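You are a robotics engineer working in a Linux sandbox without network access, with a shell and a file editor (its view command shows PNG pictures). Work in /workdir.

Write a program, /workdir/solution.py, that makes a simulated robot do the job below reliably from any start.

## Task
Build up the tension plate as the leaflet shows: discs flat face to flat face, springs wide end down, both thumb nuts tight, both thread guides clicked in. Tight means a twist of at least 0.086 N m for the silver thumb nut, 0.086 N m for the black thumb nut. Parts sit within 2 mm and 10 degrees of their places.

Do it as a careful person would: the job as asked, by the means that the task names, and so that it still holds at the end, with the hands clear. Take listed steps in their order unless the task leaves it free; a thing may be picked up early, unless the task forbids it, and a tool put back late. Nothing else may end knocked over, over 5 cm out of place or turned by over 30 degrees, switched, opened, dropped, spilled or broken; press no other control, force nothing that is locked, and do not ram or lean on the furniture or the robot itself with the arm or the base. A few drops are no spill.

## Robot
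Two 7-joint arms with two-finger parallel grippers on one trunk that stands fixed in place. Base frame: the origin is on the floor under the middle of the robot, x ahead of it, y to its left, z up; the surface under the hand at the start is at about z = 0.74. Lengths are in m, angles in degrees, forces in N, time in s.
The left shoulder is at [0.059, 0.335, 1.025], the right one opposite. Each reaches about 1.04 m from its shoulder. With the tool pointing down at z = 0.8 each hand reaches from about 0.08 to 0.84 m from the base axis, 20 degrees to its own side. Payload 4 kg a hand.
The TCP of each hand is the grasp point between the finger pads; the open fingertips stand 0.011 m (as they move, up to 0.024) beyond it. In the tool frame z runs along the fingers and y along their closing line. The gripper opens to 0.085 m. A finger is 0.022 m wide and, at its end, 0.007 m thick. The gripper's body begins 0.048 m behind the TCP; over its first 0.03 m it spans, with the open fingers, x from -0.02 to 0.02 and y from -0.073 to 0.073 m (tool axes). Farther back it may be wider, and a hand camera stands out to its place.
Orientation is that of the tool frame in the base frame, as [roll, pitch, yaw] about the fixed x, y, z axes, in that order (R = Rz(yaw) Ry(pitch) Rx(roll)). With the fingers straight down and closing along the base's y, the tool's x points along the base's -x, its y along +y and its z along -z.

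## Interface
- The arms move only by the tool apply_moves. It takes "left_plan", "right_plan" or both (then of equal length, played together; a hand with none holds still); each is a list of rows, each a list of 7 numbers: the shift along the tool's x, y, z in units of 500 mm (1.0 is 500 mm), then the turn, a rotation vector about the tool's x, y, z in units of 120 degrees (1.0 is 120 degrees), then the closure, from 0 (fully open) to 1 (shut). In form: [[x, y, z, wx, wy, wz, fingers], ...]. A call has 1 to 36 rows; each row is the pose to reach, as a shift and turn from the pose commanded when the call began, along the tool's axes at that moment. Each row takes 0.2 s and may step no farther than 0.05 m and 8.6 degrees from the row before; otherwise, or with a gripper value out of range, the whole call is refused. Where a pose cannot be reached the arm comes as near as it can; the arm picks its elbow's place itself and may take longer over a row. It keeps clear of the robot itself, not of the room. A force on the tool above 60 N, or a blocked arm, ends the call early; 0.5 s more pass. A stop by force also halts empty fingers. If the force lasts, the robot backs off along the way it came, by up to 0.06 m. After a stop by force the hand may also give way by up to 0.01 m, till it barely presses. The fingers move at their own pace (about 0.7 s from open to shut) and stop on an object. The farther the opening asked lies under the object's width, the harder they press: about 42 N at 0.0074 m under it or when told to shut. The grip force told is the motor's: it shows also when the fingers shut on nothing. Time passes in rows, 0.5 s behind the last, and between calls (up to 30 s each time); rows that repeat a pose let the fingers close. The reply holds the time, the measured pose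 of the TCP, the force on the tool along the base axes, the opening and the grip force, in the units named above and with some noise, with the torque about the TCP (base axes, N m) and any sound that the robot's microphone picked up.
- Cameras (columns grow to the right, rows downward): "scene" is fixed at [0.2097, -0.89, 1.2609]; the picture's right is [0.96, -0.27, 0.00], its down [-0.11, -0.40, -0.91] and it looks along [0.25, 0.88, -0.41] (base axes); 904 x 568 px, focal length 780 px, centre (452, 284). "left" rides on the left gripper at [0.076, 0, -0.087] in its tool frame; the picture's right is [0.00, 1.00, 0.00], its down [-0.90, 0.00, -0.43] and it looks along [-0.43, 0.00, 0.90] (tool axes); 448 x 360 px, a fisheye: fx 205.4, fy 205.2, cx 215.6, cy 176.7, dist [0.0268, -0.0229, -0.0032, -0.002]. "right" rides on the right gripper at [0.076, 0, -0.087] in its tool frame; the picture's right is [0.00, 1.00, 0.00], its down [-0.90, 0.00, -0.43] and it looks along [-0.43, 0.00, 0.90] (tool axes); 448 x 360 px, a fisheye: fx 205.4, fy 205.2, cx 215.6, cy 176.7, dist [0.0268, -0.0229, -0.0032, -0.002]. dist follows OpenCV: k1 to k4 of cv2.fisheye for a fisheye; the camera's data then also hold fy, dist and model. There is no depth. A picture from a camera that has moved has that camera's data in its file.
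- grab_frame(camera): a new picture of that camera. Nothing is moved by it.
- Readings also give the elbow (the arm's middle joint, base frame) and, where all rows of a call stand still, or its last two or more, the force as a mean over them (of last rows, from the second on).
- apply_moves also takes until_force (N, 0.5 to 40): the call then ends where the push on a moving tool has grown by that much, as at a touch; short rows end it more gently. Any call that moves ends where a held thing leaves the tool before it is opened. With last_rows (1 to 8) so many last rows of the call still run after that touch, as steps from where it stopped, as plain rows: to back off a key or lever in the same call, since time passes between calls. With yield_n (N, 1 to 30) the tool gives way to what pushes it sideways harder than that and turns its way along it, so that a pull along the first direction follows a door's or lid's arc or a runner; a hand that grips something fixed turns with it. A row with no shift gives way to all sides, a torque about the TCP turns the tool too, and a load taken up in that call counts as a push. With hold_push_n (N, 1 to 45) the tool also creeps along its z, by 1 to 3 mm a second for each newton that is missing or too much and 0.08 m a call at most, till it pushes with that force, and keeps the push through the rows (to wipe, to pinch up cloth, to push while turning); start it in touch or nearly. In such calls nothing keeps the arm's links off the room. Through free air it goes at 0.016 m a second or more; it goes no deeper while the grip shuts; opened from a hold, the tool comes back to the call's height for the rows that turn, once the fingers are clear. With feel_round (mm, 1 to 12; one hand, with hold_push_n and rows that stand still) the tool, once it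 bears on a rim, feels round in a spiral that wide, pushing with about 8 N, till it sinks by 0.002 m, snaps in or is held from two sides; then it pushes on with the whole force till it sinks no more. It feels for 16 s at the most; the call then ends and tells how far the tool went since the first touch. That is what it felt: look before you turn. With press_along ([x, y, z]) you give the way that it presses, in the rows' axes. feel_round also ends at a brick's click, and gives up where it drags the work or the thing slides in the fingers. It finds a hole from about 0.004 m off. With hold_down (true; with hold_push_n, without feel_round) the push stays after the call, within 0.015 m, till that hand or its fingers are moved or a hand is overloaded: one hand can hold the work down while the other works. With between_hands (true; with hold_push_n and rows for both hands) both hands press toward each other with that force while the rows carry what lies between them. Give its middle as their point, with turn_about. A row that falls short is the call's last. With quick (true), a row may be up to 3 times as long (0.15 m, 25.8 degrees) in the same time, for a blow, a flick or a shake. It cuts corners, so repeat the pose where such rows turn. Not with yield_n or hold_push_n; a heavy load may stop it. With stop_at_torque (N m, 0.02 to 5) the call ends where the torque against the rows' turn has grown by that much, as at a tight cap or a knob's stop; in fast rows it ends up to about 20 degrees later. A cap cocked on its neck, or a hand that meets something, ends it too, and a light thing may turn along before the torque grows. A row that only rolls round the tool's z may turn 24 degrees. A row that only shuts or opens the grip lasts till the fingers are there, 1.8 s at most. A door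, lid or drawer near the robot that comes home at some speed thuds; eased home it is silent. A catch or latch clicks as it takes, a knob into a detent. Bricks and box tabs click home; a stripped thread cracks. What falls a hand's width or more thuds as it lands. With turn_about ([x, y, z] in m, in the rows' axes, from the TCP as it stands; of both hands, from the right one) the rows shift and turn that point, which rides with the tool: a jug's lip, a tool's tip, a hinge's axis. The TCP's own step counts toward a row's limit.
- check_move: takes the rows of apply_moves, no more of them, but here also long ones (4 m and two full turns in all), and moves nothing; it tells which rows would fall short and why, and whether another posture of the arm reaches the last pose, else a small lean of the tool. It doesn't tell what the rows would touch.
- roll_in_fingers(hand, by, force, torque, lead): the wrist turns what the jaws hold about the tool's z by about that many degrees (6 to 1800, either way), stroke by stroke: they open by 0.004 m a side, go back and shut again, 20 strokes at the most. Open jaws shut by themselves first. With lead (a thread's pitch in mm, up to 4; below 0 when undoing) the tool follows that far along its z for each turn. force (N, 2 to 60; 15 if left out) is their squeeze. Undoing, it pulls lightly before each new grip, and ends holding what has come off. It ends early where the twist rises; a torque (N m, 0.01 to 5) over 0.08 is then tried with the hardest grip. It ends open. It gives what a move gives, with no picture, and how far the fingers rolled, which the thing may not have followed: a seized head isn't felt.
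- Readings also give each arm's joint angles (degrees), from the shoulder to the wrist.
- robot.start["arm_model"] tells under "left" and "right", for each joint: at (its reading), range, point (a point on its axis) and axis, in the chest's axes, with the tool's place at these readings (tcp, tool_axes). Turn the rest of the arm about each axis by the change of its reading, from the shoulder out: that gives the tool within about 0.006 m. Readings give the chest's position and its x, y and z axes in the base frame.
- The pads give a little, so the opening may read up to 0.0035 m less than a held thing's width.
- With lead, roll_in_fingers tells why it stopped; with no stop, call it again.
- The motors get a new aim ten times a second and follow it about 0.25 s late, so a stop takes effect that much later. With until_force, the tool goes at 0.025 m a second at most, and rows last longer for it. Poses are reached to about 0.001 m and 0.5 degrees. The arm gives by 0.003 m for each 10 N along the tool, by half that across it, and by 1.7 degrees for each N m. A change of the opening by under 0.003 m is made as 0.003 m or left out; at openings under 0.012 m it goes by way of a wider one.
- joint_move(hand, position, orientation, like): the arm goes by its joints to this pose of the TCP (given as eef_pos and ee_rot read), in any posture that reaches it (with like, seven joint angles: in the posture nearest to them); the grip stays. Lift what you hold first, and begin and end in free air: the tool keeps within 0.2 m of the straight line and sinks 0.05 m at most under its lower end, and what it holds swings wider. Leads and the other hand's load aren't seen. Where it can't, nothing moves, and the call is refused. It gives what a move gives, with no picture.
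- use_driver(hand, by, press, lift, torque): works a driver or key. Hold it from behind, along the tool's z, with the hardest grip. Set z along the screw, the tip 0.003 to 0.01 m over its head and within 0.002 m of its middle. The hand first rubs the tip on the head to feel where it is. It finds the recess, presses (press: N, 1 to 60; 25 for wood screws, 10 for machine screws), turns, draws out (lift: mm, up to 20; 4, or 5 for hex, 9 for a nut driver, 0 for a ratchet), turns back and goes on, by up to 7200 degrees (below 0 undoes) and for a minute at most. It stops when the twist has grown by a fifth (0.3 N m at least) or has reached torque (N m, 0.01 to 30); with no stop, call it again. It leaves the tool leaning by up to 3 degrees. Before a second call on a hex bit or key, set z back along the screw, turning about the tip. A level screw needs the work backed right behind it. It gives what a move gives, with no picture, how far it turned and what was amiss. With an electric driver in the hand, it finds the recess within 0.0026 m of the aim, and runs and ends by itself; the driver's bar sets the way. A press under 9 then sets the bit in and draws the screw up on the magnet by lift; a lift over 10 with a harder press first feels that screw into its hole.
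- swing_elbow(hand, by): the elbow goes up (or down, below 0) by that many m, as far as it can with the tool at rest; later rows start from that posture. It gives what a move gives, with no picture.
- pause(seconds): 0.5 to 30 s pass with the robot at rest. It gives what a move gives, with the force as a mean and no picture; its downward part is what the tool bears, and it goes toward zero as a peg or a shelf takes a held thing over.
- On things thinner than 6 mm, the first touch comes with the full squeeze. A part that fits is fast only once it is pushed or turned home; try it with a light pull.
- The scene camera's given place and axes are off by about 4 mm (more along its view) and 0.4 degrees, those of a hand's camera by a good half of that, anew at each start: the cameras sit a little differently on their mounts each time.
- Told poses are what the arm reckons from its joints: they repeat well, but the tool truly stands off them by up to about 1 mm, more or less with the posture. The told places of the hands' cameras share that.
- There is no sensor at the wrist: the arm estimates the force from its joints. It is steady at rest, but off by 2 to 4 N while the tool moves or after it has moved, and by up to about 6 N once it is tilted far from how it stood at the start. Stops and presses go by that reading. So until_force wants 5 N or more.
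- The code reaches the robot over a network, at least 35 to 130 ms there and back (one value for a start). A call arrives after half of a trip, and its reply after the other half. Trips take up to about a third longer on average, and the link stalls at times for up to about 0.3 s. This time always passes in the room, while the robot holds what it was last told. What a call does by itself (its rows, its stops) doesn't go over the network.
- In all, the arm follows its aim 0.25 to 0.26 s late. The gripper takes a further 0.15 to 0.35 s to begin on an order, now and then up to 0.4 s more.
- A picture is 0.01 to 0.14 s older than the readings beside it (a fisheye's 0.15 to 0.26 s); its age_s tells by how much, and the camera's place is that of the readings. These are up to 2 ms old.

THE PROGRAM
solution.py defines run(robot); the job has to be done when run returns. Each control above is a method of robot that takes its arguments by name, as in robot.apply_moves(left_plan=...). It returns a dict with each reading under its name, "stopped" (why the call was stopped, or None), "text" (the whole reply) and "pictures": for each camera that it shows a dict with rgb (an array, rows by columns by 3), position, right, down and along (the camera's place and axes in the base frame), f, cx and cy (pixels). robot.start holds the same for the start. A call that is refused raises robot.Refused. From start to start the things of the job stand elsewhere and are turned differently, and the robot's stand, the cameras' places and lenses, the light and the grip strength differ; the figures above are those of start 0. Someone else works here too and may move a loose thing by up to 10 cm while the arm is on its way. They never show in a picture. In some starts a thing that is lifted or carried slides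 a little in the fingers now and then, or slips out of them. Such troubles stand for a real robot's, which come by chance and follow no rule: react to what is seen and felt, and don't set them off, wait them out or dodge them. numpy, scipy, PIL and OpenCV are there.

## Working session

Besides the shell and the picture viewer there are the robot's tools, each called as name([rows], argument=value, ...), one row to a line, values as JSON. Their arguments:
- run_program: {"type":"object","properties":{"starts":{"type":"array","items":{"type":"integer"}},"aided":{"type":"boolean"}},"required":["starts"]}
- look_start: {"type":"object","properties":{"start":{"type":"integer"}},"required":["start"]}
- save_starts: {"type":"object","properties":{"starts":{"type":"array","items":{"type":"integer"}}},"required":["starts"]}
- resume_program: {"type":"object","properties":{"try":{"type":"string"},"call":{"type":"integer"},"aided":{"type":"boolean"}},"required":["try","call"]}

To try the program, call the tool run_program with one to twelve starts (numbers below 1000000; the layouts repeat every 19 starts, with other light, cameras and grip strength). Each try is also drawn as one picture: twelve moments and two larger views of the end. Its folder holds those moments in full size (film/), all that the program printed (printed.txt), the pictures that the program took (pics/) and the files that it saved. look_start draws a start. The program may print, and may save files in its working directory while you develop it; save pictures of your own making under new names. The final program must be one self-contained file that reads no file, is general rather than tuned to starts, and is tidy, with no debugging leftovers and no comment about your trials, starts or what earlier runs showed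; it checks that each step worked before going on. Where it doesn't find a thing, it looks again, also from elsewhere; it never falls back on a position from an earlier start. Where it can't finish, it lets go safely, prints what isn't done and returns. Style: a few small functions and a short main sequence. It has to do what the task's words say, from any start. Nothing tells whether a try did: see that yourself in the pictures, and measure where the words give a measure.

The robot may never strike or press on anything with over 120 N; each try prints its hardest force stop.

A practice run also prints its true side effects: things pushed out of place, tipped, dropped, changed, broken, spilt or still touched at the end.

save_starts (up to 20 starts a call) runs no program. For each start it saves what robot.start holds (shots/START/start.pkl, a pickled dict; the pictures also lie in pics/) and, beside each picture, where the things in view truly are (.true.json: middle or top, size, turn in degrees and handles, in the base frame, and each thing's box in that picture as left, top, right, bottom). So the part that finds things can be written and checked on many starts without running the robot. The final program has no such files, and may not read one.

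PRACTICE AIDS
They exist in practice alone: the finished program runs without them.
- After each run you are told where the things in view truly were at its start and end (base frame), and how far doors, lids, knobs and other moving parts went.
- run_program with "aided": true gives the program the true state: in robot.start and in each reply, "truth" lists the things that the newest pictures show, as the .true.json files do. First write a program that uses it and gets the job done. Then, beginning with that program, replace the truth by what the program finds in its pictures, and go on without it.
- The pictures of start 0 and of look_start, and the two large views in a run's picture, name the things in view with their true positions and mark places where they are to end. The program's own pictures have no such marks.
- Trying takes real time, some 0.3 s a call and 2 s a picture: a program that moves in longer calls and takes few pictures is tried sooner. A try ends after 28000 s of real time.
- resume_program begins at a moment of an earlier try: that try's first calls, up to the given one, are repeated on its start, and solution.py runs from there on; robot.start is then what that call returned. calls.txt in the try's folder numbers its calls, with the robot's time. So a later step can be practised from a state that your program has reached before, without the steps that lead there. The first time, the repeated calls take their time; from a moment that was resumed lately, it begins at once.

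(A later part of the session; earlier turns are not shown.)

View /workdir/v/a.png

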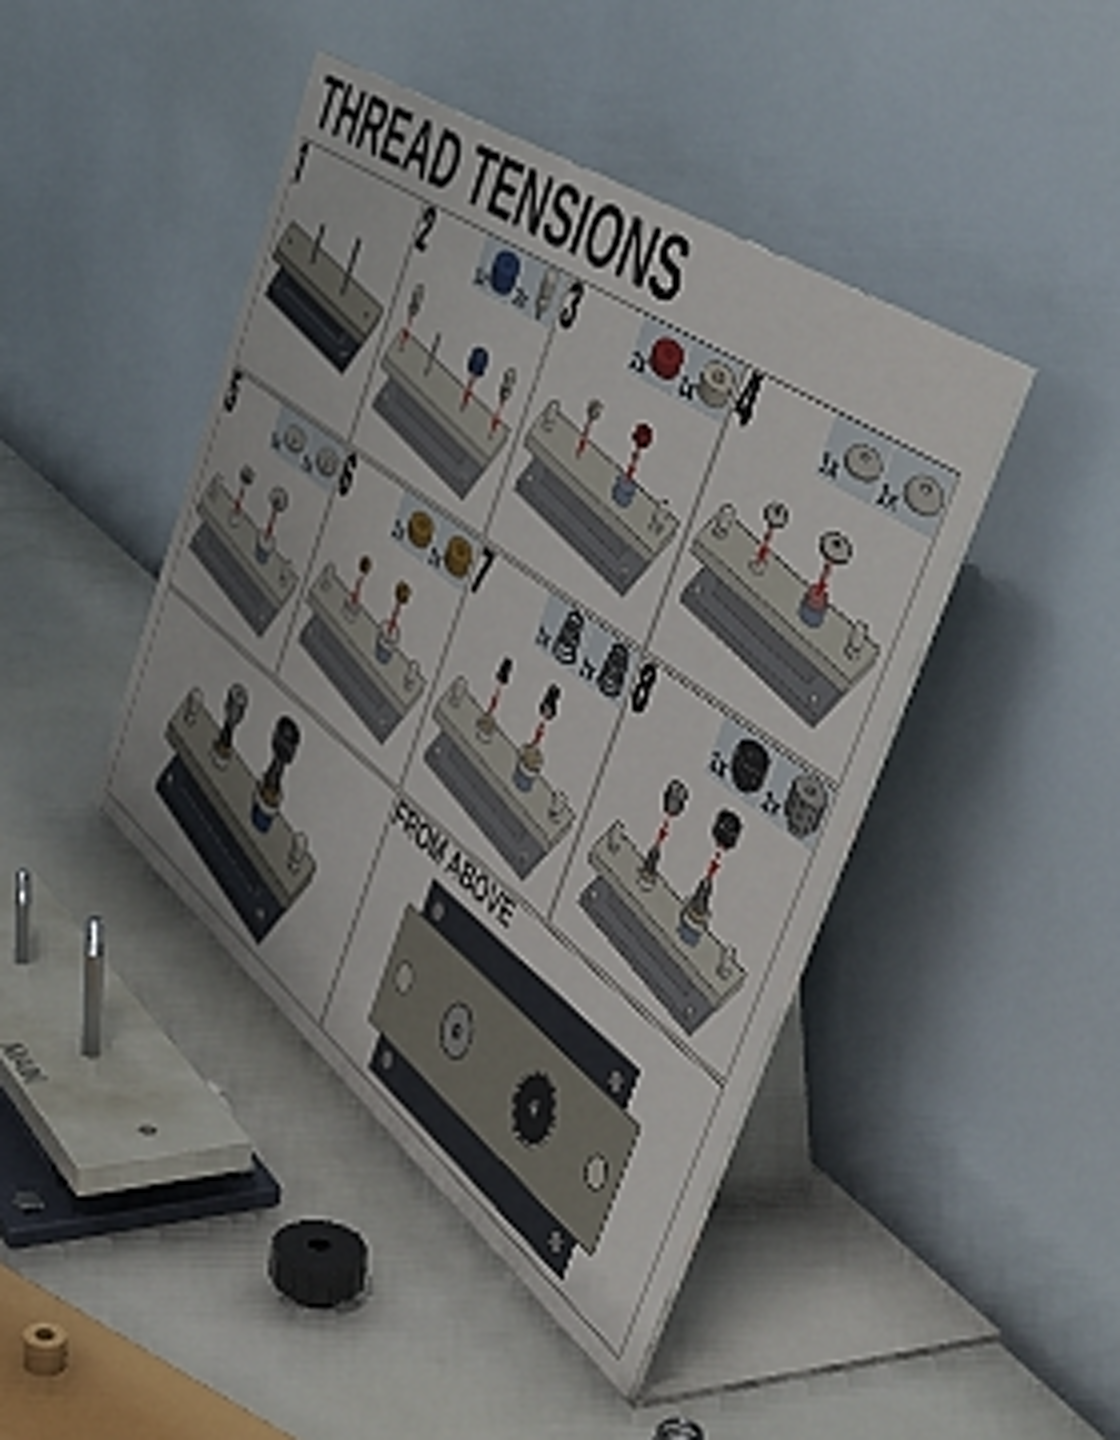

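View /workdir/v/b.png

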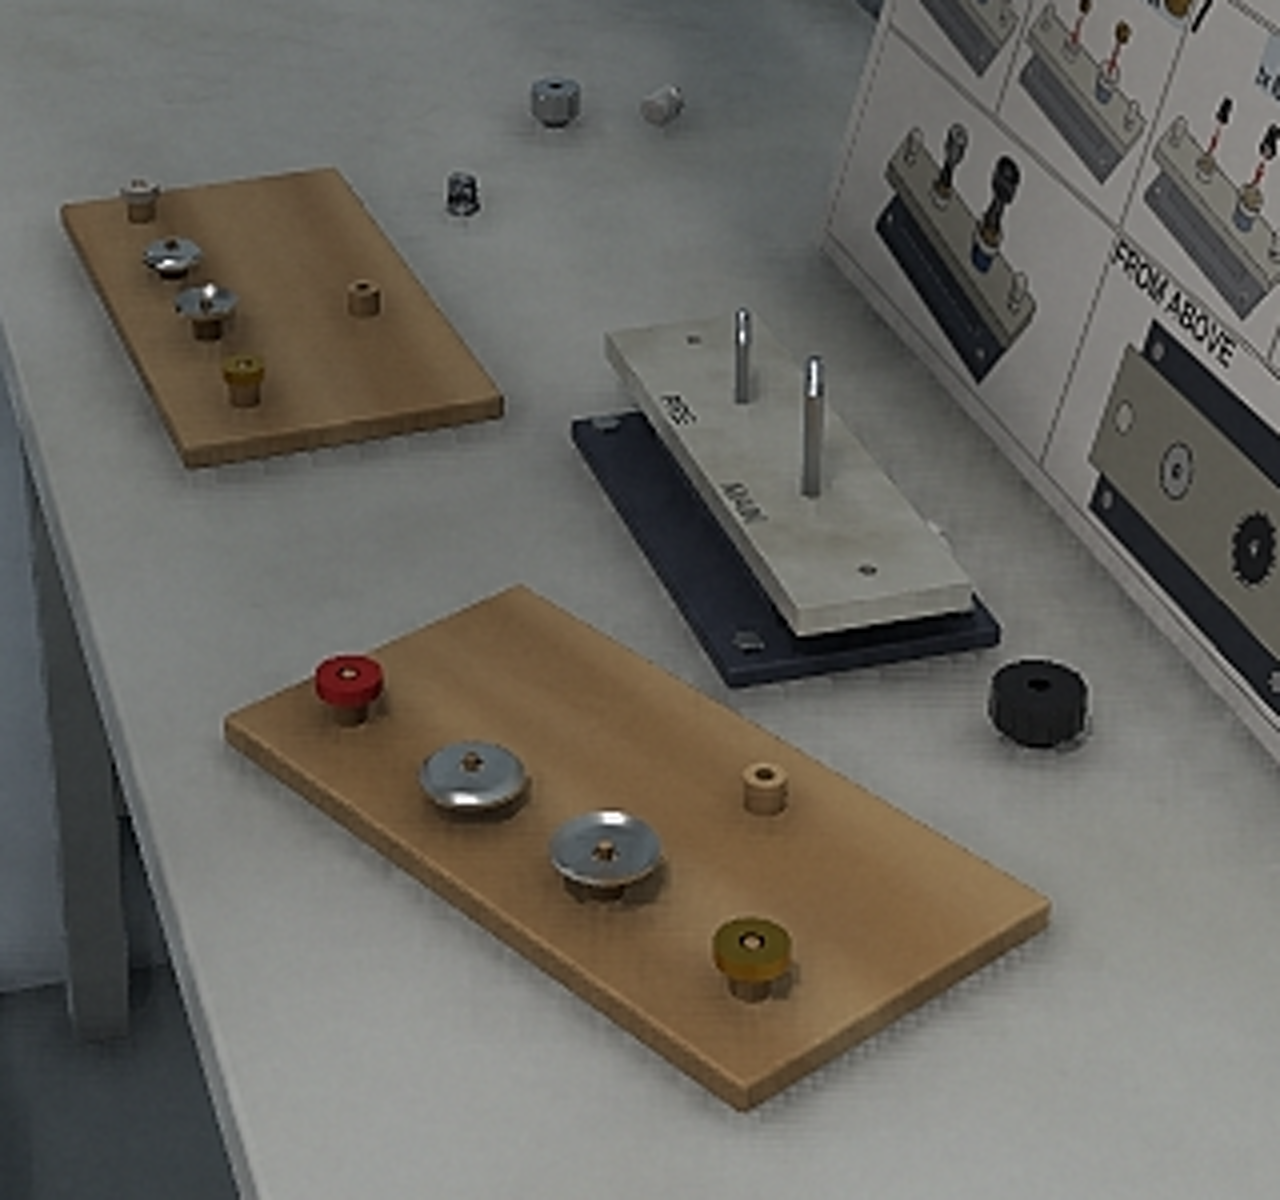

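View /workdir/v/m0.png

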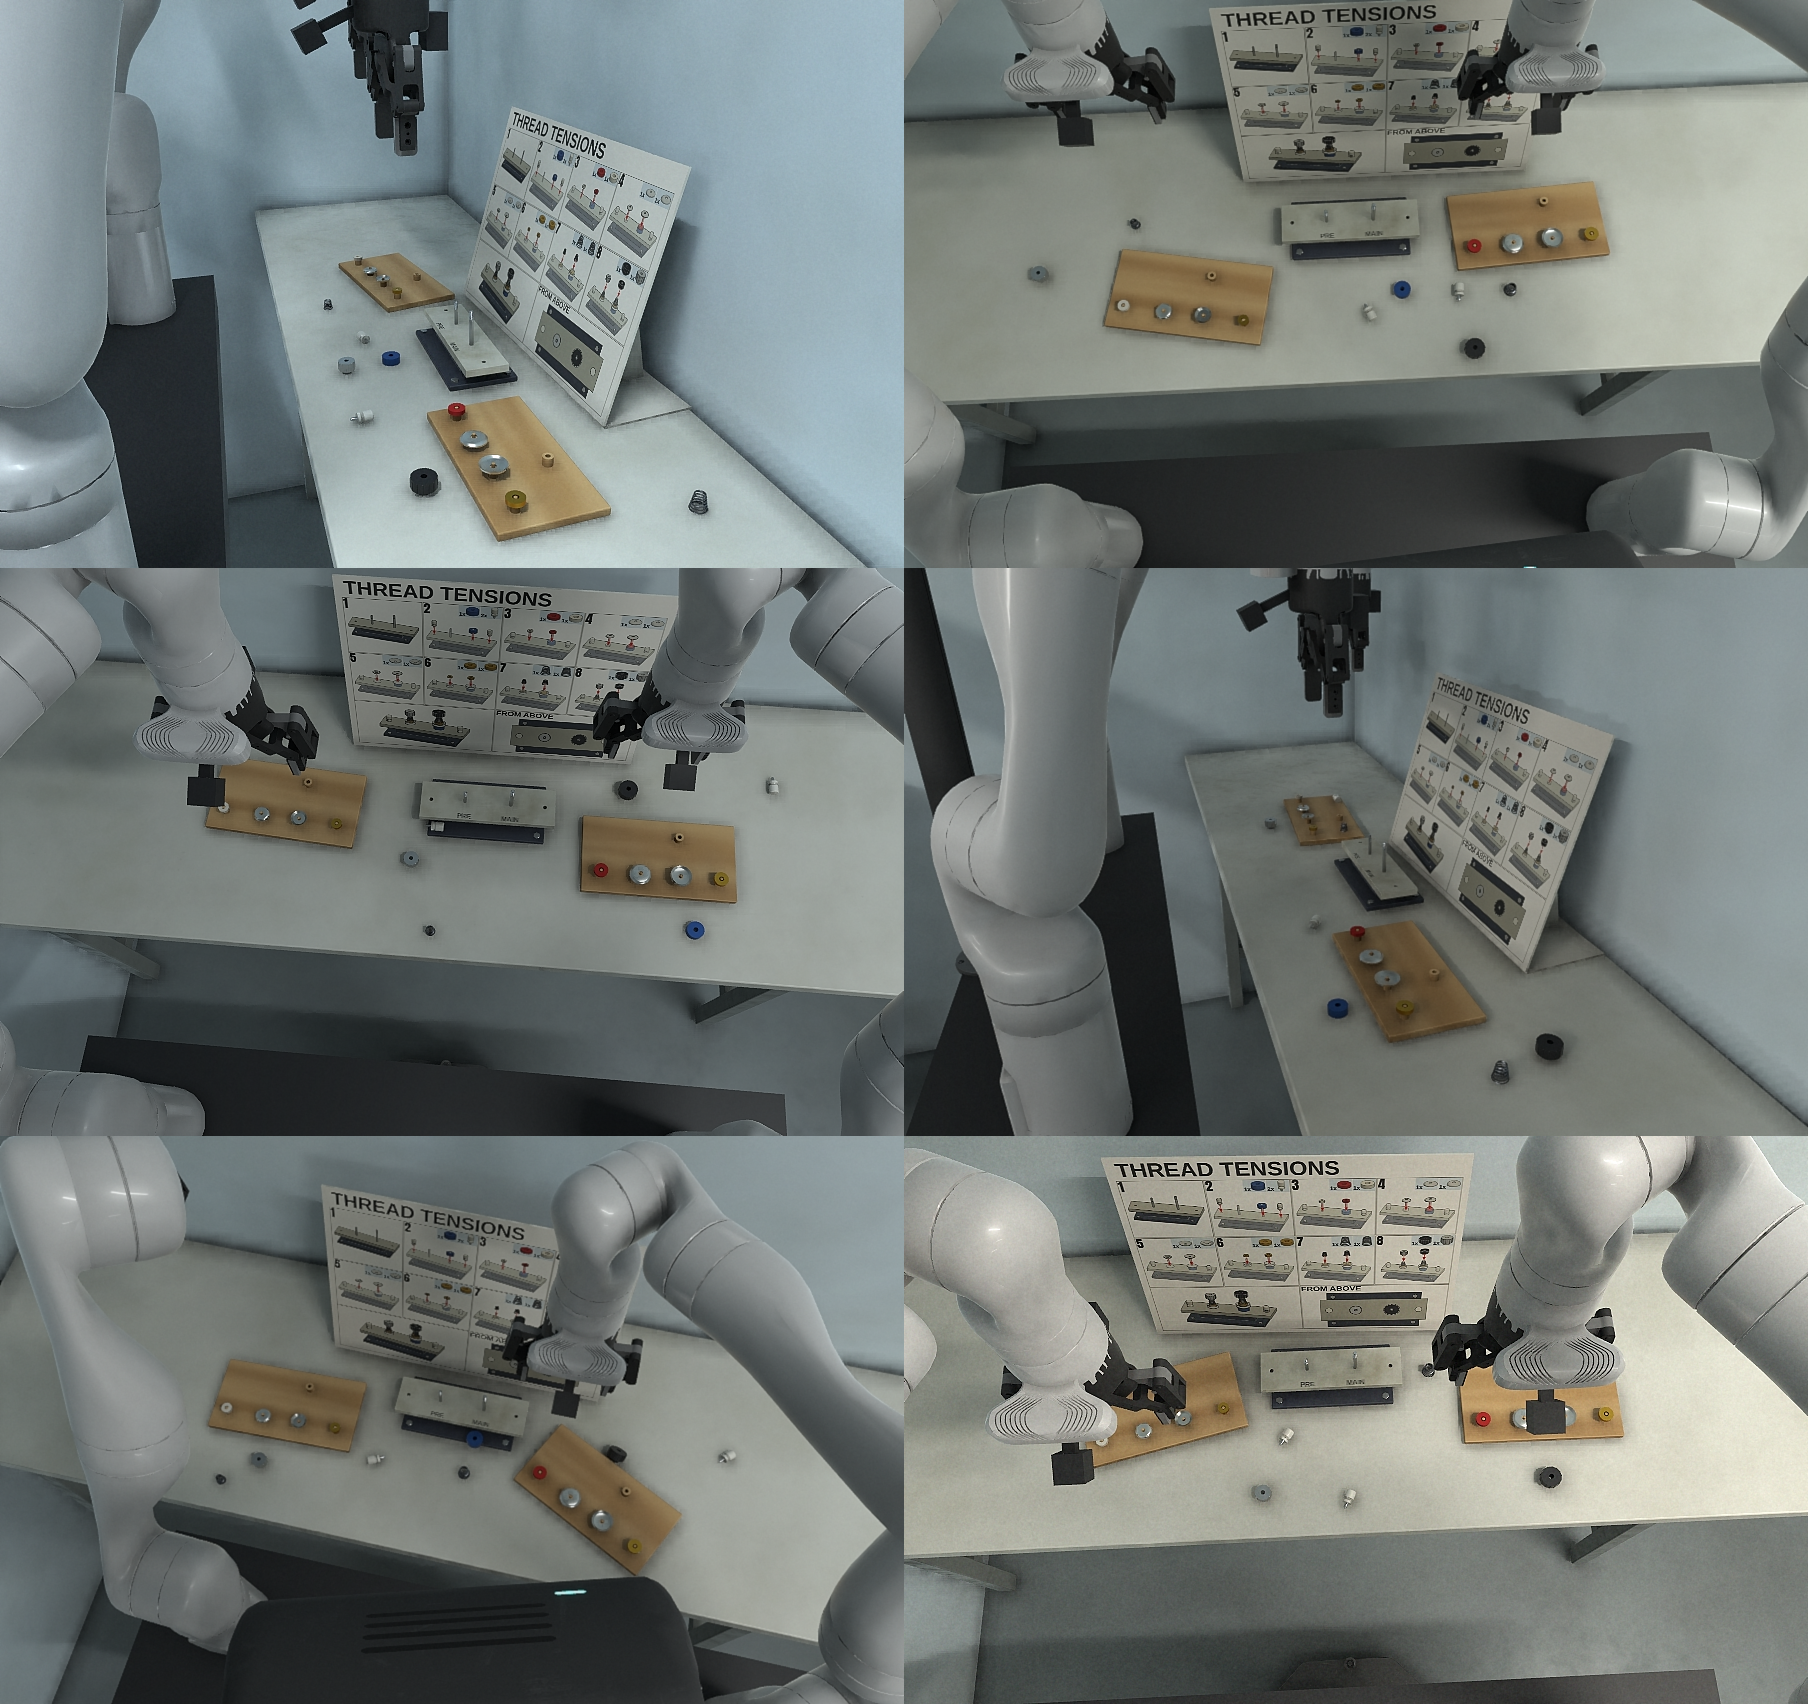

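View /workdir/v/m1.png

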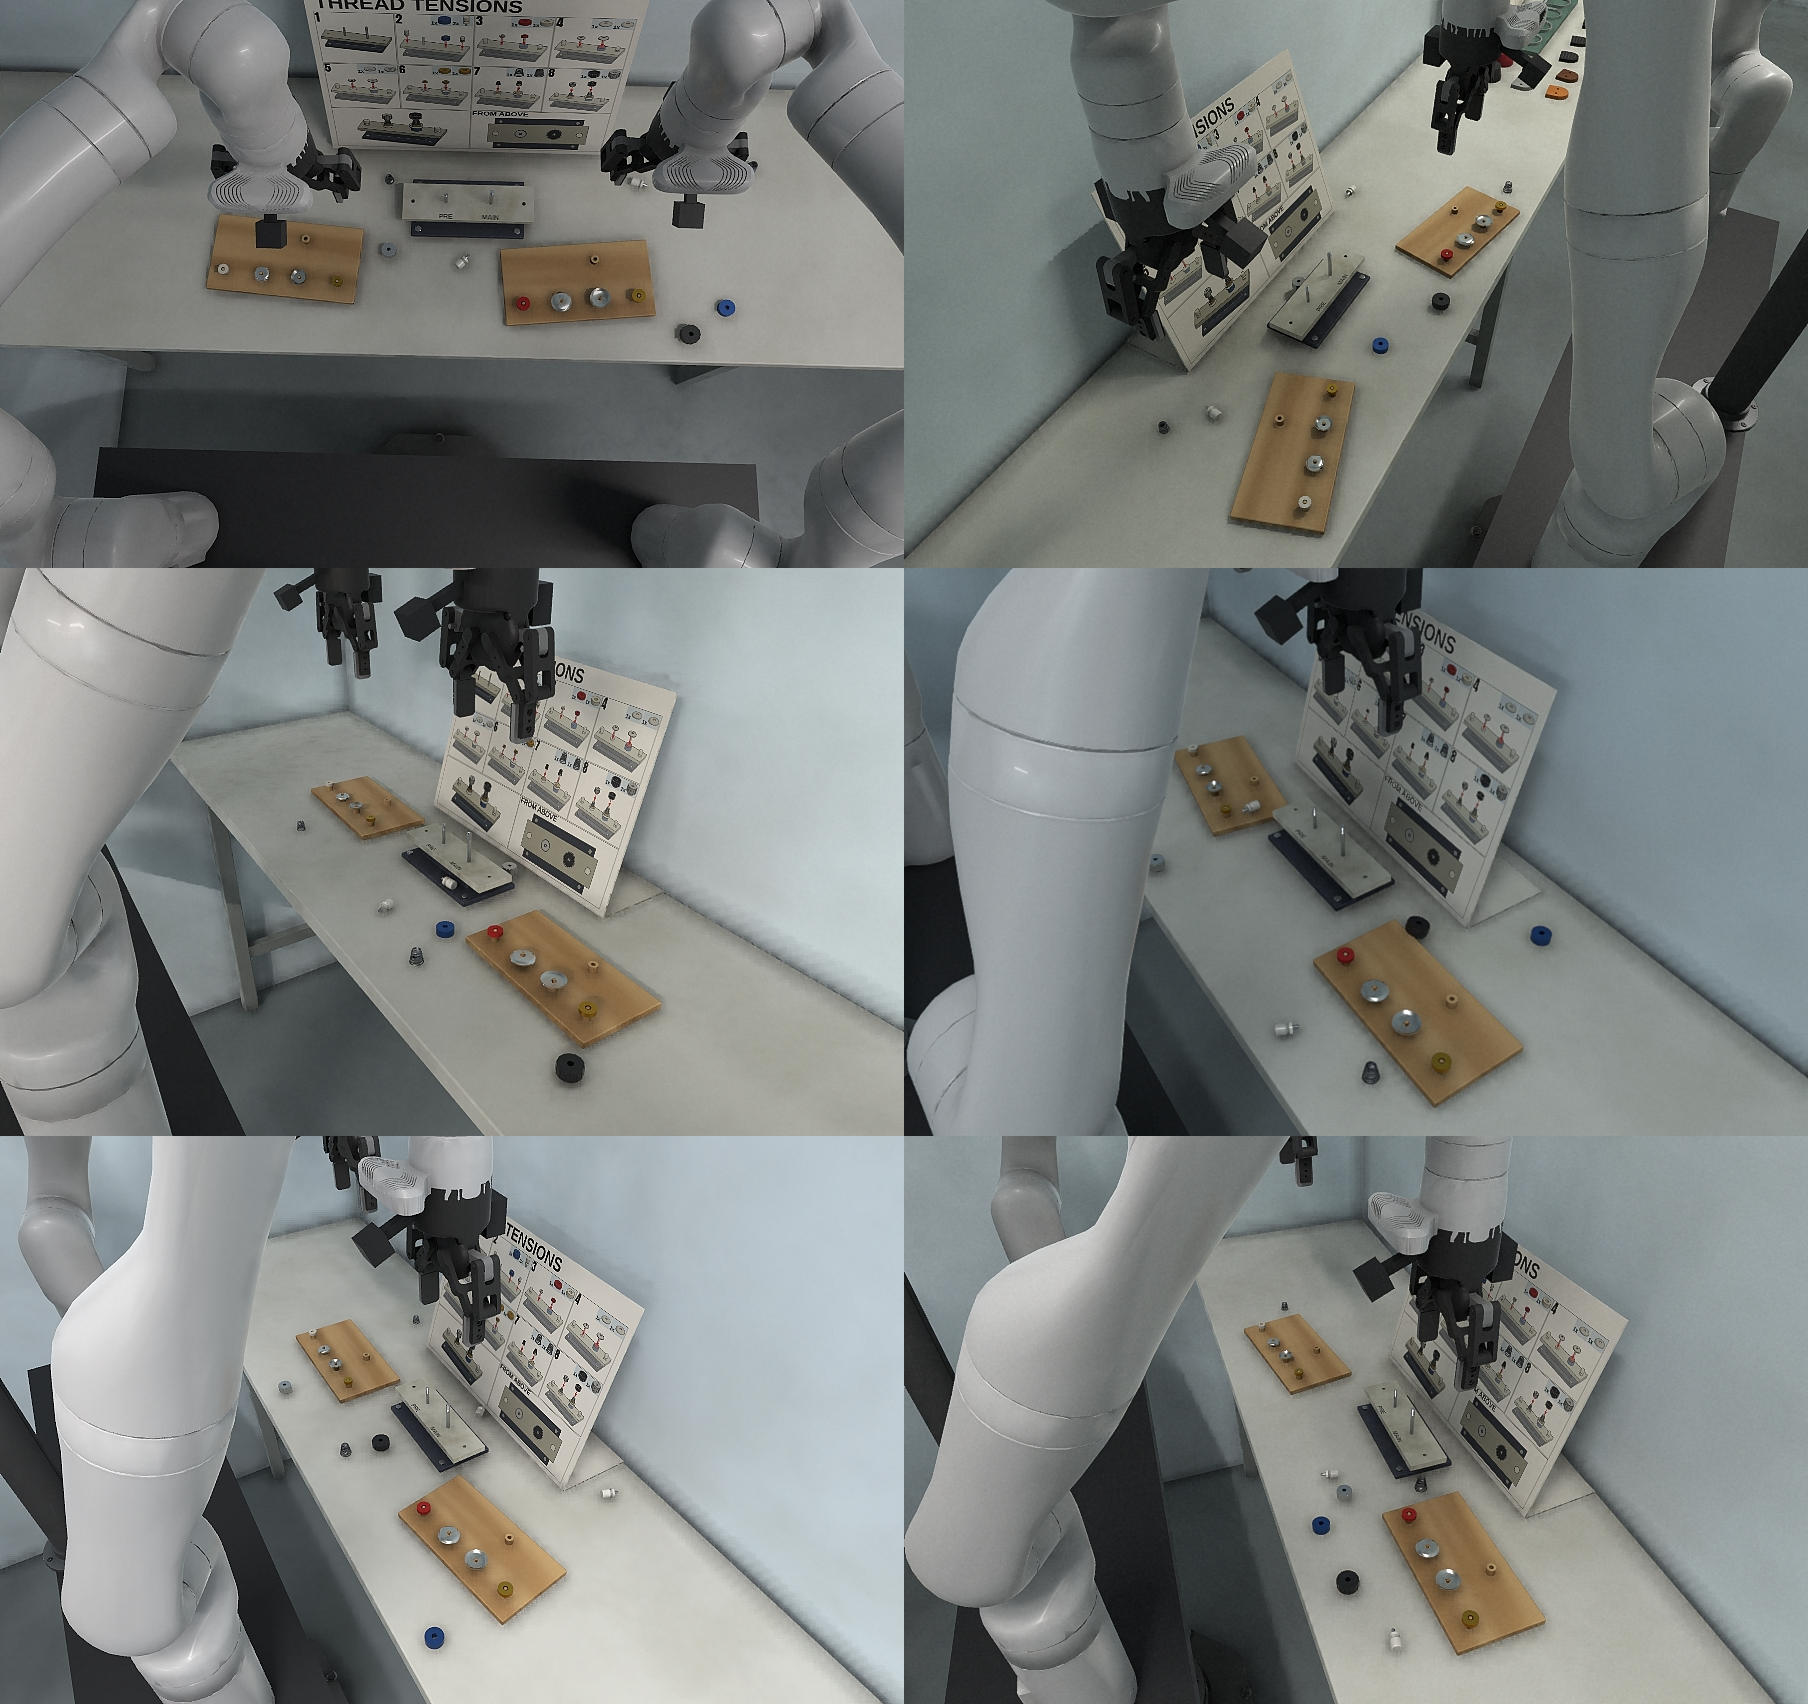

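```bash
cd /workdir; cat > tab.py <<'E'
import json,glob,pickle
for i in range(19):
    T={}
    for c in ('scene','left','right'):
        for t in json.load(open(f'shots/{i}/pics/000_{c}.true.json'))['things']:
            T[(t['name'],tuple(t['centre']))]=t
    d=pickle.load(open(f'shots/{i}/start.pkl','rb'))
    print('==',i,len(T),d['left_eef_pos'],d['right_eef_pos'],d['pictures']['scene']['position'],d['chest position'])
    short=lambda n:''.join(w[:3] for w in n.split())
    print('; '.join(f"{short(k[0])} {k[1][0]:.3f},{k[1][1]:.3f},{t['foot_top_z'][0]:.3f} t{t['tilt']}"+(f" y{t['yaw']:.0f}" if k[0] in('thread guide','peg board') else '') for k,t in sorted(T.items()) if 'felt' not in k[0] and 'seat' not in k[0] ))
E
python3 tab.py
```

```text
== 0 16 [0.5072, 0.195, 1.0271] [0.4395, -0.1355, 1.1163] [ 0.2097 -0.89    1.2609] [-0.0, -0.0, 1.0247]
blathunut 0.565,-0.181,0.740 t0; bluspabar 0.647,-0.376,0.740 t0; larbeespr 0.619,-0.293,0.740 t0; lartendis 0.393,-0.181,0.757 t180; lartendis 0.416,-0.232,0.760 t0; pegboa 0.404,0.162,0.740 t0 y-87; silthunut 0.562,0.316,0.740 t0; smabeespr 0.500,0.238,0.740 t0; smatendis 0.372,0.188,0.757 t180; smatendis 0.375,0.132,0.760 t0; thrgui 0.567,-0.094,0.748 t90 y-104; thrgui 0.611,0.309,0.740 t90 y-135
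== 1 16 [0.4008, 0.2249, 1.0933] [0.3726, -0.0525, 1.0639] [ 0.2042 -0.8168  1.216 ] [0.0001, -0.0001, 1.0247]
blathunut 0.355,-0.211,0.740 t0; bluspabar 0.384,0.065,0.740 t0; larbeespr 0.599,-0.317,0.740 t0; lartendis 0.422,-0.166,0.757 t180; lartendis 0.424,-0.222,0.760 t0; lea 0.620,0.048,0.740 t0; silthunut 0.323,0.054,0.740 t0; smabeespr 0.330,0.265,0.740 t0; smatendis 0.416,0.361,0.757 t180; smatendis 0.426,0.306,0.760 t0; thrgui 0.319,-0.069,0.740 t90 y7; thrgui 0.361,0.132,0.740 t90 y104
== 2 16 [0.484, 0.2468, 1.0697] [0.5071, -0.1958, 1.0125] [0.0221 0.0124 1.793 ] [0.0001, 0.0001, 1.0249]
blathunut 0.290,-0.162,0.740 t0; bluspabar 0.382,-0.069,0.740 t0; larbeespr 0.375,-0.222,0.740 t0; lartendis 0.439,-0.230,0.757 t180; lartendis 0.443,-0.286,0.760 t0; lea 0.622,-0.056,0.740 t0; silthunut 0.429,0.443,0.740 t0; smabeespr 0.502,0.313,0.740 t0; smatendis 0.352,0.208,0.760 t0; smatendis 0.362,0.263,0.757 t180; thrgui 0.351,-0.020,0.740 t90 y-155; thrgui 0.374,-0.149,0.740 t90 y-4
== 3 16 [0.4173, 0.1936, 1.1017] [0.4943, -0.2263, 1.0376] [ 0.0829 -0.0463  1.8006] [0.0001, 0.0, 1.0248]
blathunut 0.577,-0.255,0.740 t0; bluspabar 0.373,-0.351,0.740 t0; larbeespr 0.667,-0.395,0.740 t0; lartendis 0.445,-0.328,0.760 t0; lartendis 0.445,-0.272,0.757 t180; pegboa 0.475,-0.300,0.740 t0 y-90; silthunut 0.444,0.054,0.740 t0; smabeespr 0.343,0.018,0.740 t0; smatendis 0.489,0.222,0.760 t0; smatendis 0.493,0.277,0.757 t180; thrgui 0.496,0.025,0.748 t90 y-91; thrgui 0.605,-0.471,0.740 t90 y-177
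== 4 16 [0.5344, 0.364, 1.0281] [0.3742, -0.0391, 1.0508] [ 0.1586 -0.849   1.2338] [-0.0001, -0.0, 1.0249]
blathunut 0.520,-0.376,0.740 t0; bluspabar 0.331,-0.241,0.740 t0; larbeespr 0.456,-0.391,0.740 t0; lartendis 0.395,-0.228,0.760 t0; lartendis 0.395,-0.172,0.757 t180; pegboa 0.465,0.324,0.740 t0 y-95; silthunut 0.366,0.319,0.740 t0; smabeespr 0.485,0.243,0.750 t0; smatendis 0.433,0.298,0.760 t0; smatendis 0.437,0.354,0.757 t180; thrgui 0.353,-0.052,0.740 t90 y57; thrgui 0.515,0.394,0.749 t90 y-178
== 5 16 [0.4875, 0.5281, 1.0415] [0.375, -0.0301, 1.0345] [-0.038   0.0107  1.8346] [-0.0001, 0.0, 1.0248]
blathunut 0.410,-0.138,0.733 t47; bluspabar 0.388,0.071,0.748 t0; larbeespr 0.337,0.077,0.740 t0; lartendis 0.302,-0.131,0.760 t0; lartendis 0.329,-0.082,0.757 t180; lea 0.557,0.110,0.740 t0; silthunut 0.288,0.375,0.740 t0; smabeespr 0.249,0.424,0.740 t0; smatendis 0.355,0.390,0.757 t180; smatendis 0.357,0.334,0.760 t0; thrgui 0.330,0.208,0.740 t90 y116; thrgui 0.444,-0.299,0.740 t90 y-46
== 6 16 [0.4141, 0.1992, 1.0768] [0.4281, -0.1676, 1.1067] [ 0.1593 -0.0141  1.7659] [0.0, -0.0, 1.0248]
blathunut 0.417,-0.288,0.740 t0; bluspabar 0.627,-0.344,0.740 t0; larbeespr 0.582,-0.138,0.740 t0; lartendis 0.499,-0.316,0.760 t0; lartendis 0.499,-0.260,0.757 t180; pegboa 0.529,-0.288,0.740 t0 y-90; pegboa 0.542,0.238,0.740 t0 y-77; silthunut 0.413,0.097,0.740 t0; smatendis 0.506,0.258,0.757 t180; smatendis 0.519,0.204,0.760 t0; thrgui 0.400,-0.016,0.740 t90 y-24; thrgui 0.491,0.067,0.740 t90 y-35
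== 7 16 [0.4374, 0.1411, 1.0599] [0.4759, -0.2633, 1.0357] [ 0.146  -0.0351  1.8615] [0.0001, -0.0002, 1.0247]
blathunut 0.344,-0.376,0.740 t0; bluspabar 0.386,-0.432,0.740 t0; larbeespr 0.608,-0.483,0.740 t0; lartendis 0.387,-0.189,0.757 t180; lartendis 0.392,-0.244,0.760 t0; pegboa 0.419,-0.214,0.740 t0 y-85; silthunut 0.460,0.066,0.740 t0; smabeespr 0.574,0.071,0.740 t0; smatendis 0.412,0.195,0.760 t0; smatendis 0.417,0.250,0.757 t180; thrgui 0.448,-0.044,0.740 t90 y135; thrgui 0.577,-0.310,0.740 t90 y72
== 8 16 [0.4746, 0.4097, 1.0674] [0.3756, -0.0193, 1.0396] [0.1322 0.7093 1.5141] [0.0, 0.0, 1.0248]
blathunut 0.360,0.016,0.740 t0; bluspabar 0.404,0.136,0.740 t0; larbeespr 0.369,-0.319,0.740 t0; lartendis 0.369,-0.187,0.760 t0; lartendis 0.380,-0.132,0.757 t180; pegboa 0.404,-0.166,0.740 t0 y-102; silthunut 0.572,0.096,0.748 t0; smabeespr 0.593,0.401,0.740 t0; smatendis 0.384,0.355,0.757 t180; smatendis 0.403,0.302,0.760 t0; thrgui 0.551,0.350,0.740 t90 y171; thrgui 0.624,-0.167,0.740 t90 y-90
== 9 16 [0.5231, 0.15, 1.014] [0.473, -0.2678, 1.0567] [ 0.0787 -0.7843  1.2683] [-0.0, -0.0001, 1.0249]
blathunut 0.454,-0.439,0.740 t0; bluspabar 0.483,-0.169,0.740 t0; larbeespr 0.421,-0.200,0.740 t0; lartendis 0.518,-0.339,0.760 t0; lartendis 0.519,-0.283,0.757 t180; pegboa 0.571,0.222,0.740 t0 y-91; silthunut 0.640,-0.101,0.740 t0; smabeespr 0.443,0.207,0.740 t0; smatendis 0.540,0.195,0.760 t0; smatendis 0.541,0.251,0.757 t180; thrgui 0.443,-0.081,0.740 t90 y20; thrgui 0.542,-0.086,0.748 t90 y-82
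== 10 16 [0.4894, 0.2377, 1.0712] [0.443, -0.1243, 1.0443] [ 0.0781 -0.6547  1.4019] [-0.0001, 0.0001, 1.0248]
blathunut 0.493,-0.169,0.737 t17; bluspabar 0.609,-0.256,0.740 t0; larbeespr 0.338,-0.296,0.740 t0; lartendis 0.395,-0.278,0.760 t0; lartendis 0.395,-0.222,0.757 t180; lea 0.613,0.012,0.740 t0; silthunut 0.288,0.112,0.740 t0; smabeespr 0.348,0.270,0.740 t0; smatendis 0.418,0.206,0.760 t0; smatendis 0.427,0.261,0.757 t180; thrgui 0.297,-0.204,0.740 t90 y156; thrgui 0.441,0.141,0.749 t90 y92
== 11 16 [0.4453, 0.1169, 1.0861] [0.408, -0.2124, 1.083] [ 0.1259 -0.6923  1.4491] [0.0, -0.0, 1.0247]
blathunut 0.382,-0.039,0.740 t0; bluspabar 0.295,-0.367,0.740 t0; larbeespr 0.329,-0.022,0.740 t0; lartendis 0.382,-0.253,0.757 t180; lartendis 0.391,-0.308,0.760 t0; lea 0.634,-0.050,0.740 t0; silthunut 0.297,0.169,0.740 t0; smabeespr 0.596,0.245,0.740 t0; smatendis 0.395,0.172,0.760 t0; smatendis 0.395,0.228,0.757 t180; thrgui 0.562,-0.051,0.738 t90 y-51; thrgui 0.630,-0.300,0.740 t90 y159
== 12 16 [0.4346, 0.1497, 1.1013] [0.4823, -0.251, 1.0367] [ 0.2156 -0.7434  1.4224] [-0.0001, 0.0001, 1.0247]
blathunut 0.362,-0.287,0.740 t0; bluspabar 0.358,-0.185,0.740 t0; larbeespr 0.514,-0.161,0.740 t0; lartendis 0.472,-0.276,0.757 t180; lartendis 0.473,-0.332,0.760 t0; pegboa 0.502,-0.303,0.740 t0 y-88; silthunut 0.404,-0.144,0.740 t0; smabeespr 0.453,0.381,0.740 t0; smatendis 0.398,0.247,0.757 t180; smatendis 0.407,0.192,0.760 t0; thrgui 0.389,-0.374,0.740 t90 y-101; thrgui 0.397,-0.097,0.740 t90 y-15
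== 13 16 [0.4738, 0.2675, 1.0762] [0.4245, -0.1773, 1.0743] [-0.0291 -0.7643  1.3914] [-0.0, -0.0, 1.0248]
blathunut 0.600,-0.294,0.740 t0; bluspabar 0.615,-0.435,0.740 t0; larbeespr 0.447,-0.096,0.740 t0; lartendis 0.445,-0.328,0.760 t0; lartendis 0.445,-0.272,0.757 t180; pegboa 0.466,0.191,0.740 t0 y-111; silthunut 0.429,-0.004,0.740 t0; smabeespr 0.379,-0.064,0.740 t0; smatendis 0.428,0.175,0.760 t0; smatendis 0.448,0.228,0.757 t180; thrgui 0.341,0.046,0.740 t90 y117; thrgui 0.631,0.377,0.740 t90 y150
== 14 16 [0.4881, 0.2393, 1.073] [0.4425, -0.1274, 1.1025] [0.0524 0.0567 1.8171] [0.0001, -0.0, 1.0249]
blathunut 0.337,0.164,0.740 t0; bluspabar 0.328,-0.010,0.740 t0; larbeespr 0.416,-0.370,0.740 t0; lartendis 0.313,-0.199,0.757 t180; lartendis 0.327,-0.253,0.760 t0; lea 0.556,0.061,0.740 t0; silthunut 0.443,0.168,0.740 t0; smabeespr 0.283,0.284,0.740 t0; smatendis 0.377,0.282,0.760 t0; smatendis 0.377,0.338,0.757 t180; thrgui 0.300,0.045,0.740 t90 y10; thrgui 0.357,0.097,0.740 t90 y100
== 15 16 [0.4429, 0.1237, 1.0408] [0.4792, -0.2566, 1.0734] [ 0.0506 -0.924   1.2102] [-0.0001, 0.0, 1.0248]
blathunut 0.596,-0.488,0.740 t0; bluspabar 0.431,-0.108,0.740 t0; lartendis 0.464,-0.304,0.757 t180; lartendis 0.469,-0.360,0.760 t0; lea 0.669,-0.045,0.740 t0; pegboa 0.476,0.137,0.740 t0 y-92; silthunut 0.573,-0.040,0.748 t0; smabeespr 0.354,-0.044,0.740 t0; smatendis 0.445,0.110,0.760 t0; smatendis 0.447,0.166,0.757 t180; thrgui 0.407,-0.480,0.740 t90 y-23; thrgui 0.559,0.295,0.740 t90 y-92
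== 16 16 [0.5331, 0.1057, 1.0131] [0.4492, -0.3068, 1.0496] [ 0.093  -0.8685  1.2634] [-0.0003, -0.0001, 1.0249]
blathunut 0.413,0.034,0.740 t0; bluspabar 0.550,-0.306,0.740 t0; larbeespr 0.331,-0.041,0.740 t0; lartendis 0.384,-0.320,0.757 t180; lartendis 0.399,-0.374,0.760 t0; lea 0.634,-0.050,0.740 t0; pegboa 0.420,-0.339,0.740 t0 y-74; silthunut 0.582,0.213,0.740 t0; smatendis 0.338,0.245,0.757 t180; smatendis 0.347,0.190,0.760 t0; thrgui 0.295,0.019,0.740 t90 y-129; thrgui 0.436,-0.180,0.740 t90 y50
== 17 16 [0.4136, 0.2011, 1.0956] [0.5264, -0.1352, 1.028] [ 0.07   -0.0065  1.7614] [0.0001, 0.0001, 1.0248]
blathunut 0.532,-0.296,0.740 t0; bluspabar 0.531,-0.218,0.740 t0; larbeespr 0.578,0.131,0.740 t0; lartendis 0.367,-0.149,0.757 t180; lartendis 0.371,-0.205,0.760 t0; lea 0.684,0.000,0.740 t0; silthunut 0.472,0.072,0.736 t90; smabeespr 0.624,0.245,0.740 t0; smatendis 0.455,0.318,0.757 t180; smatendis 0.461,0.262,0.760 t0; thrgui 0.502,0.144,0.740 t90 y52; thrgui 0.543,-0.138,0.740 t90 y60
== 18 16 [0.4092, 0.2086, 1.0801] [0.5123, -0.1818, 1.0359] [ 0.1039 -0.7693  1.3843] [-0.0, 0.0001, 1.0247]
blathunut 0.483,-0.010,0.733 t52; bluspabar 0.304,-0.275,0.740 t0; larbeespr 0.308,-0.002,0.740 t0; lartendis 0.395,-0.357,0.760 t0; lartendis 0.406,-0.302,0.757 t180; lea 0.584,-0.050,0.740 t0; silthunut 0.244,0.049,0.740 t0; smabeespr 0.366,0.073,0.740 t0; smatendis 0.356,0.196,0.760 t0; smatendis 0.365,0.251,0.757 t180; thrgui 0.347,-0.081,0.740 t90 y-27; thrgui 0.597,0.217,0.740 t90 y-131
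```

```bash
cd /workdir; cat > solution.py <<'E'
import numpy as np, time, json, pickle
from scipy.spatial.transform import Rotation as Rot
def pose(r,h): return np.array(r[h+'_eef_pos']), Rot.from_euler('xyz',r[h+'_ee_rot'],degrees=True).as_matrix()
DOWN=np.diag([-1.,1,-1])
def Rz(a): return Rot.from_euler('z',a,degrees=True).as_matrix()
def Ry(a): return Rot.from_euler('y',a,degrees=True).as_matrix()
S={}
def go(robot,h,p,R,g=0,**kw):
    p0,R0=pose(S['r'],h)
    d=R0.T@(np.array(p)-p0); w=Rot.from_matrix(R0.T@R).as_rotvec(degrees=True)
    n=int(max(1,np.ceil(np.linalg.norm(d)/0.04),np.ceil(np.linalg.norm(w)/8)))
    rows=[list(d*k/n/0.5)+list(w*k/n/120)+[g] for k in range(1,n+1)]
    t=time.time()
    r=robot.apply_moves(**{h+'_plan':rows},**kw); S['r']=r
    print('go',h,np.round(p,4),r[h+'_eef_pos'],r[h+'_ee_rot'],r['stopped'],list(r['pictures']),r['time'],round(time.time()-t,2))
    return r
def run(robot):
    S['r']=robot.start
    print([m for m in dir(robot) if not m.startswith('_')])
    print(json.dumps(robot.start['truth']))
    r=go(robot,'left',[0.40,0.35,1.05],DOWN)
    print(r['text']); print(r.keys())
    def shot(h,name):
        t=time.time()
        r=robot.grab_frame(camera=h)
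        print(name,r['time'] if 'time' in r else None,round(time.time()-t,2))
        pickle.dump(r,open(name+'.pkl','wb'))
        return r
    go(robot,'right',[0.50,-0.03,0.95],DOWN); r=shot('right','plate'); print(r['text'],r.keys()); print(json.dumps(r['truth']))
    go(robot,'right',[0.54,-0.03,0.87],DOWN); r=shot('right','plate2'); print(json.dumps(r['truth']))
    for i,(y,z) in enumerate([(0.06,0.98),(-0.03,0.98),(-0.13,0.98),(-0.13,0.92),(-0.03,0.92),(0.06,0.92)]):
        go(robot,'right',[0.60,y,z-0.03],Ry(-35)@DOWN); shot('right',f'leaf{i}')
    go(robot,'right',[0.45,-0.03,0.95],DOWN)
    go(robot,'right',[0.40,-0.016,0.80],DOWN); shot('right','guide')
    go(robot,'right',[0.413,0.097,0.80],DOWN); shot('right','nut')
    go(robot,'right',[0.42,-0.288,0.82],DOWN); shot('right','bnut')
    go(robot,'right',[0.499,-0.288,0.81],DOWN); shot('right','discs')
    go(robot,'right',[0.5,-0.288,0.9],DOWN)
    shot('scene','sc')
E
```

```text
(no output)
```

run_program(starts=[6], aided=true)

```text
start 6: the program ran to its end; ended at 27 s after 28 calls; force stops 0; side effects: none; picture: runs/002_start6/film.png
truly, at the start (base frame, m): white felt washer middle [0.493, 0.313, 0.762], turned 103.0 degrees; small tension disc middle [0.506, 0.258, 0.759], turned 103.0 degrees; small tension disc middle [0.519, 0.204, 0.762], turned 103.0 degrees; small spring seat middle [0.532, 0.149, 0.762], turned 103.0 degrees; blue spacer barrel middle [0.627, -0.344, 0.745], turned -112.0 degrees; red felt washer middle [0.499, -0.204, 0.762], turned 90.0 degrees; large tension disc middle [0.499, -0.26, 0.759], turned 90.0 degrees; large tension disc middle [0.499, -0.316, 0.762], turned 90.0 degrees; large spring seat middle [0.499, -0.372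, 0.762], turned 90.0 degrees; large beehive spring middle [0.582, -0.138, 0.749], turned -155.0 degrees; silver thumb nut middle [0.413, 0.097, 0.748], turned -166.0 degrees; thread guide middle [0.491, 0.067, 0.747], turned -35.0 degrees; black thumb nut middle [0.417, -0.288, 0.748], turned -23.0 degrees; thread guide middle [0.4, -0.016, 0.747], turned -24.0 degrees; peg board middle [0.542, 0.238, 0.752], turned -77.0 degrees; peg board middle [0.529, -0.288, 0.752], turned -90.0 degrees
truly, at the end (base frame, m): white felt washer middle [0.493, 0.313, 0.762], turned 103.0 degrees; small tension disc middle [0.506, 0.258, 0.759], turned 103.0 degrees; small tension disc middle [0.519, 0.204, 0.762], turned 103.0 degrees; small spring seat middle [0.532, 0.149, 0.762], turned 103.0 degrees; small beehive spring middle [0.579, 0.316, 0.757], turned 138.0 degrees; blue spacer barrel middle [0.627, -0.344, 0.745], turned -112.0 degrees; red felt washer middle [0.499, -0.204, 0.762], turned 90.0 degrees; large tension disc middle [0.499, -0.26, 0.759], turned 90.0 degrees; large tension disc middle [0.499, -0.316, 0.762], turned 90.0 degrees; large spring seat middle [0.499, -0.372, 0.762], turned 90.0 degrees; large beehive spring middle [0.582, -0.138, 0.749], turned -155.0 degrees; silver thumb nut middle [0.413, 0.097, 0.748], turned -166.0 degrees; thread guide middle [0.491, 0.067, 0.747], turned -35.0 degrees; black thumb nut middle [0.417, -0.288, 0.748], turned -23.0 degrees; thread guide middle [0.4, -0.016, 0.747], turned -24.0 degrees; peg board middle [0.529, -0.288, 0.752], turned -90.0 degrees
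t_top_z": [0.757, 0.762]}, {"name": "large tension disc", "centre": [0.499, -0.316, 0.762], "size": [0.03, 0.029, 0.004], "yaw": 90.0, "tilt": 0, "foot_top_z": [0.76, 0.764]}, {"name": "large spring seat", "centre": [0.499, -0.372, 0.762], "size": [0.02, 0.02, 0.005], "yaw": 90.0, "tilt": 0, "foot_top_z": [0.76, 0.765]}, {"name": "large beehive spring", "centre": [0.582, -0.138, 0.749], "size": [0.019, 0.019, 0.018], "yaw": -155.0, "tilt": 0, "foot_top_z": [0.74, 0.758]}, {"name": "silver thumb nut", "centre": [0.413, 0.097, 0.748], "size": [0.021, 0.021, 0.017], "yaw": -166.0, "tilt": 0, "foot_top_z": [0.74, 0.757]}, {"name": "thread guide", "centre": [0.491, 0.067, 0.747], "size": [0.013, 0.013, 0.026], "yaw": -35.0, "tilt": 90, "foot_top_z": [0.74, 0.753]}, {"name": "black thumb nut", "centre": [0.417, -0.288, 0.748], "size": [0.028, 0.028, 0.017], "yaw": -23.0, "tilt": 0, "foot_top_z": [0.74, 0.757]}, {"name": "thread guide", "centre": [0.4, -0.016, 0.747], "size": [0.013, 0.013, 0.026], "yaw": -24.0, "tilt": 90, "foot_top_z": [0.74, 0.753]}, {"name": "leaflet", "centre": [0.711, 0.036, 0.887], "size": [0.42, 0.121, 0.295], "yaw": -92.0, "tilt": 0, "foot_top_z": [0.74, 1.035]}]
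go right [0.6  0.06 0.95] [0.6006, 0.0595, 0.9494] [180.0, 35.1, -179.8] None [] 8.6 1.06
leaf0 None 0.6
go right [ 0.6  -0.03  0.95] [0.5993, -0.0304, 0.9493] [-179.9, 35.1, 179.9] None [] 10.1 0.84
leaf1 None 0.61
go right [ 0.6  -0.13  0.95] [0.6004, -0.1307, 0.9508] [179.9, 34.8, 179.9] None [] 11.6 0.73
leaf2 None 0.74
go right [ 0.6  -0.13  0.89] [0.5994, -0.1293, 0.889] [-180.0, 34.8, 179.9] None [] 13.0 0.57
leaf3 None 0.62
go right [ 0.6  -0.03  0.89] [0.5995, -0.0293, 0.8895] [-180.0, 35.2, 179.9] None [] 14.5 0.75
leaf4 None 0.63
go right [0.6  0.06 0.89] [0.5998, 0.0597, 0.8905] [-179.9, 35.1, -179.7] None [] 15.9 0.6
leaf5 None 0.62
go right [ 0.45 -0.03  0.95] [0.4503, -0.0297, 0.9509] [179.9, 0.2, -180.0] None [] 17.8 1.29
go right [ 0.4   -0.016  0.8  ] [0.3997, -0.0166, 0.7996] [-180.0, -0.5, 180.0] None [] 19.5 1.07
guide None 0.57
go right [0.413 0.097 0.8  ] [0.4124, 0.0976, 0.8003] [-179.8, 0.0, 179.9] None [] 20.9 0.65
nut None 0.59
go right [ 0.42  -0.288  0.82 ] [0.4212, -0.2878, 0.8193] [179.9, 0.2, 180.0] None [] 24.4 1.4
bnut None 0.77
go right [ 0.499 -0.288  0.81 ] [0.4987, -0.2879, 0.809] [179.9, 0.1, 180.0] None [] 25.8 0.51
discs None 0.56
go right [ 0.5   -0.288  0.9  ] [0.4998, -0.2875, 0.9008] [179.9, 0.1, 180.0] None [] 27.2 0.59
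sc None 0.84
```

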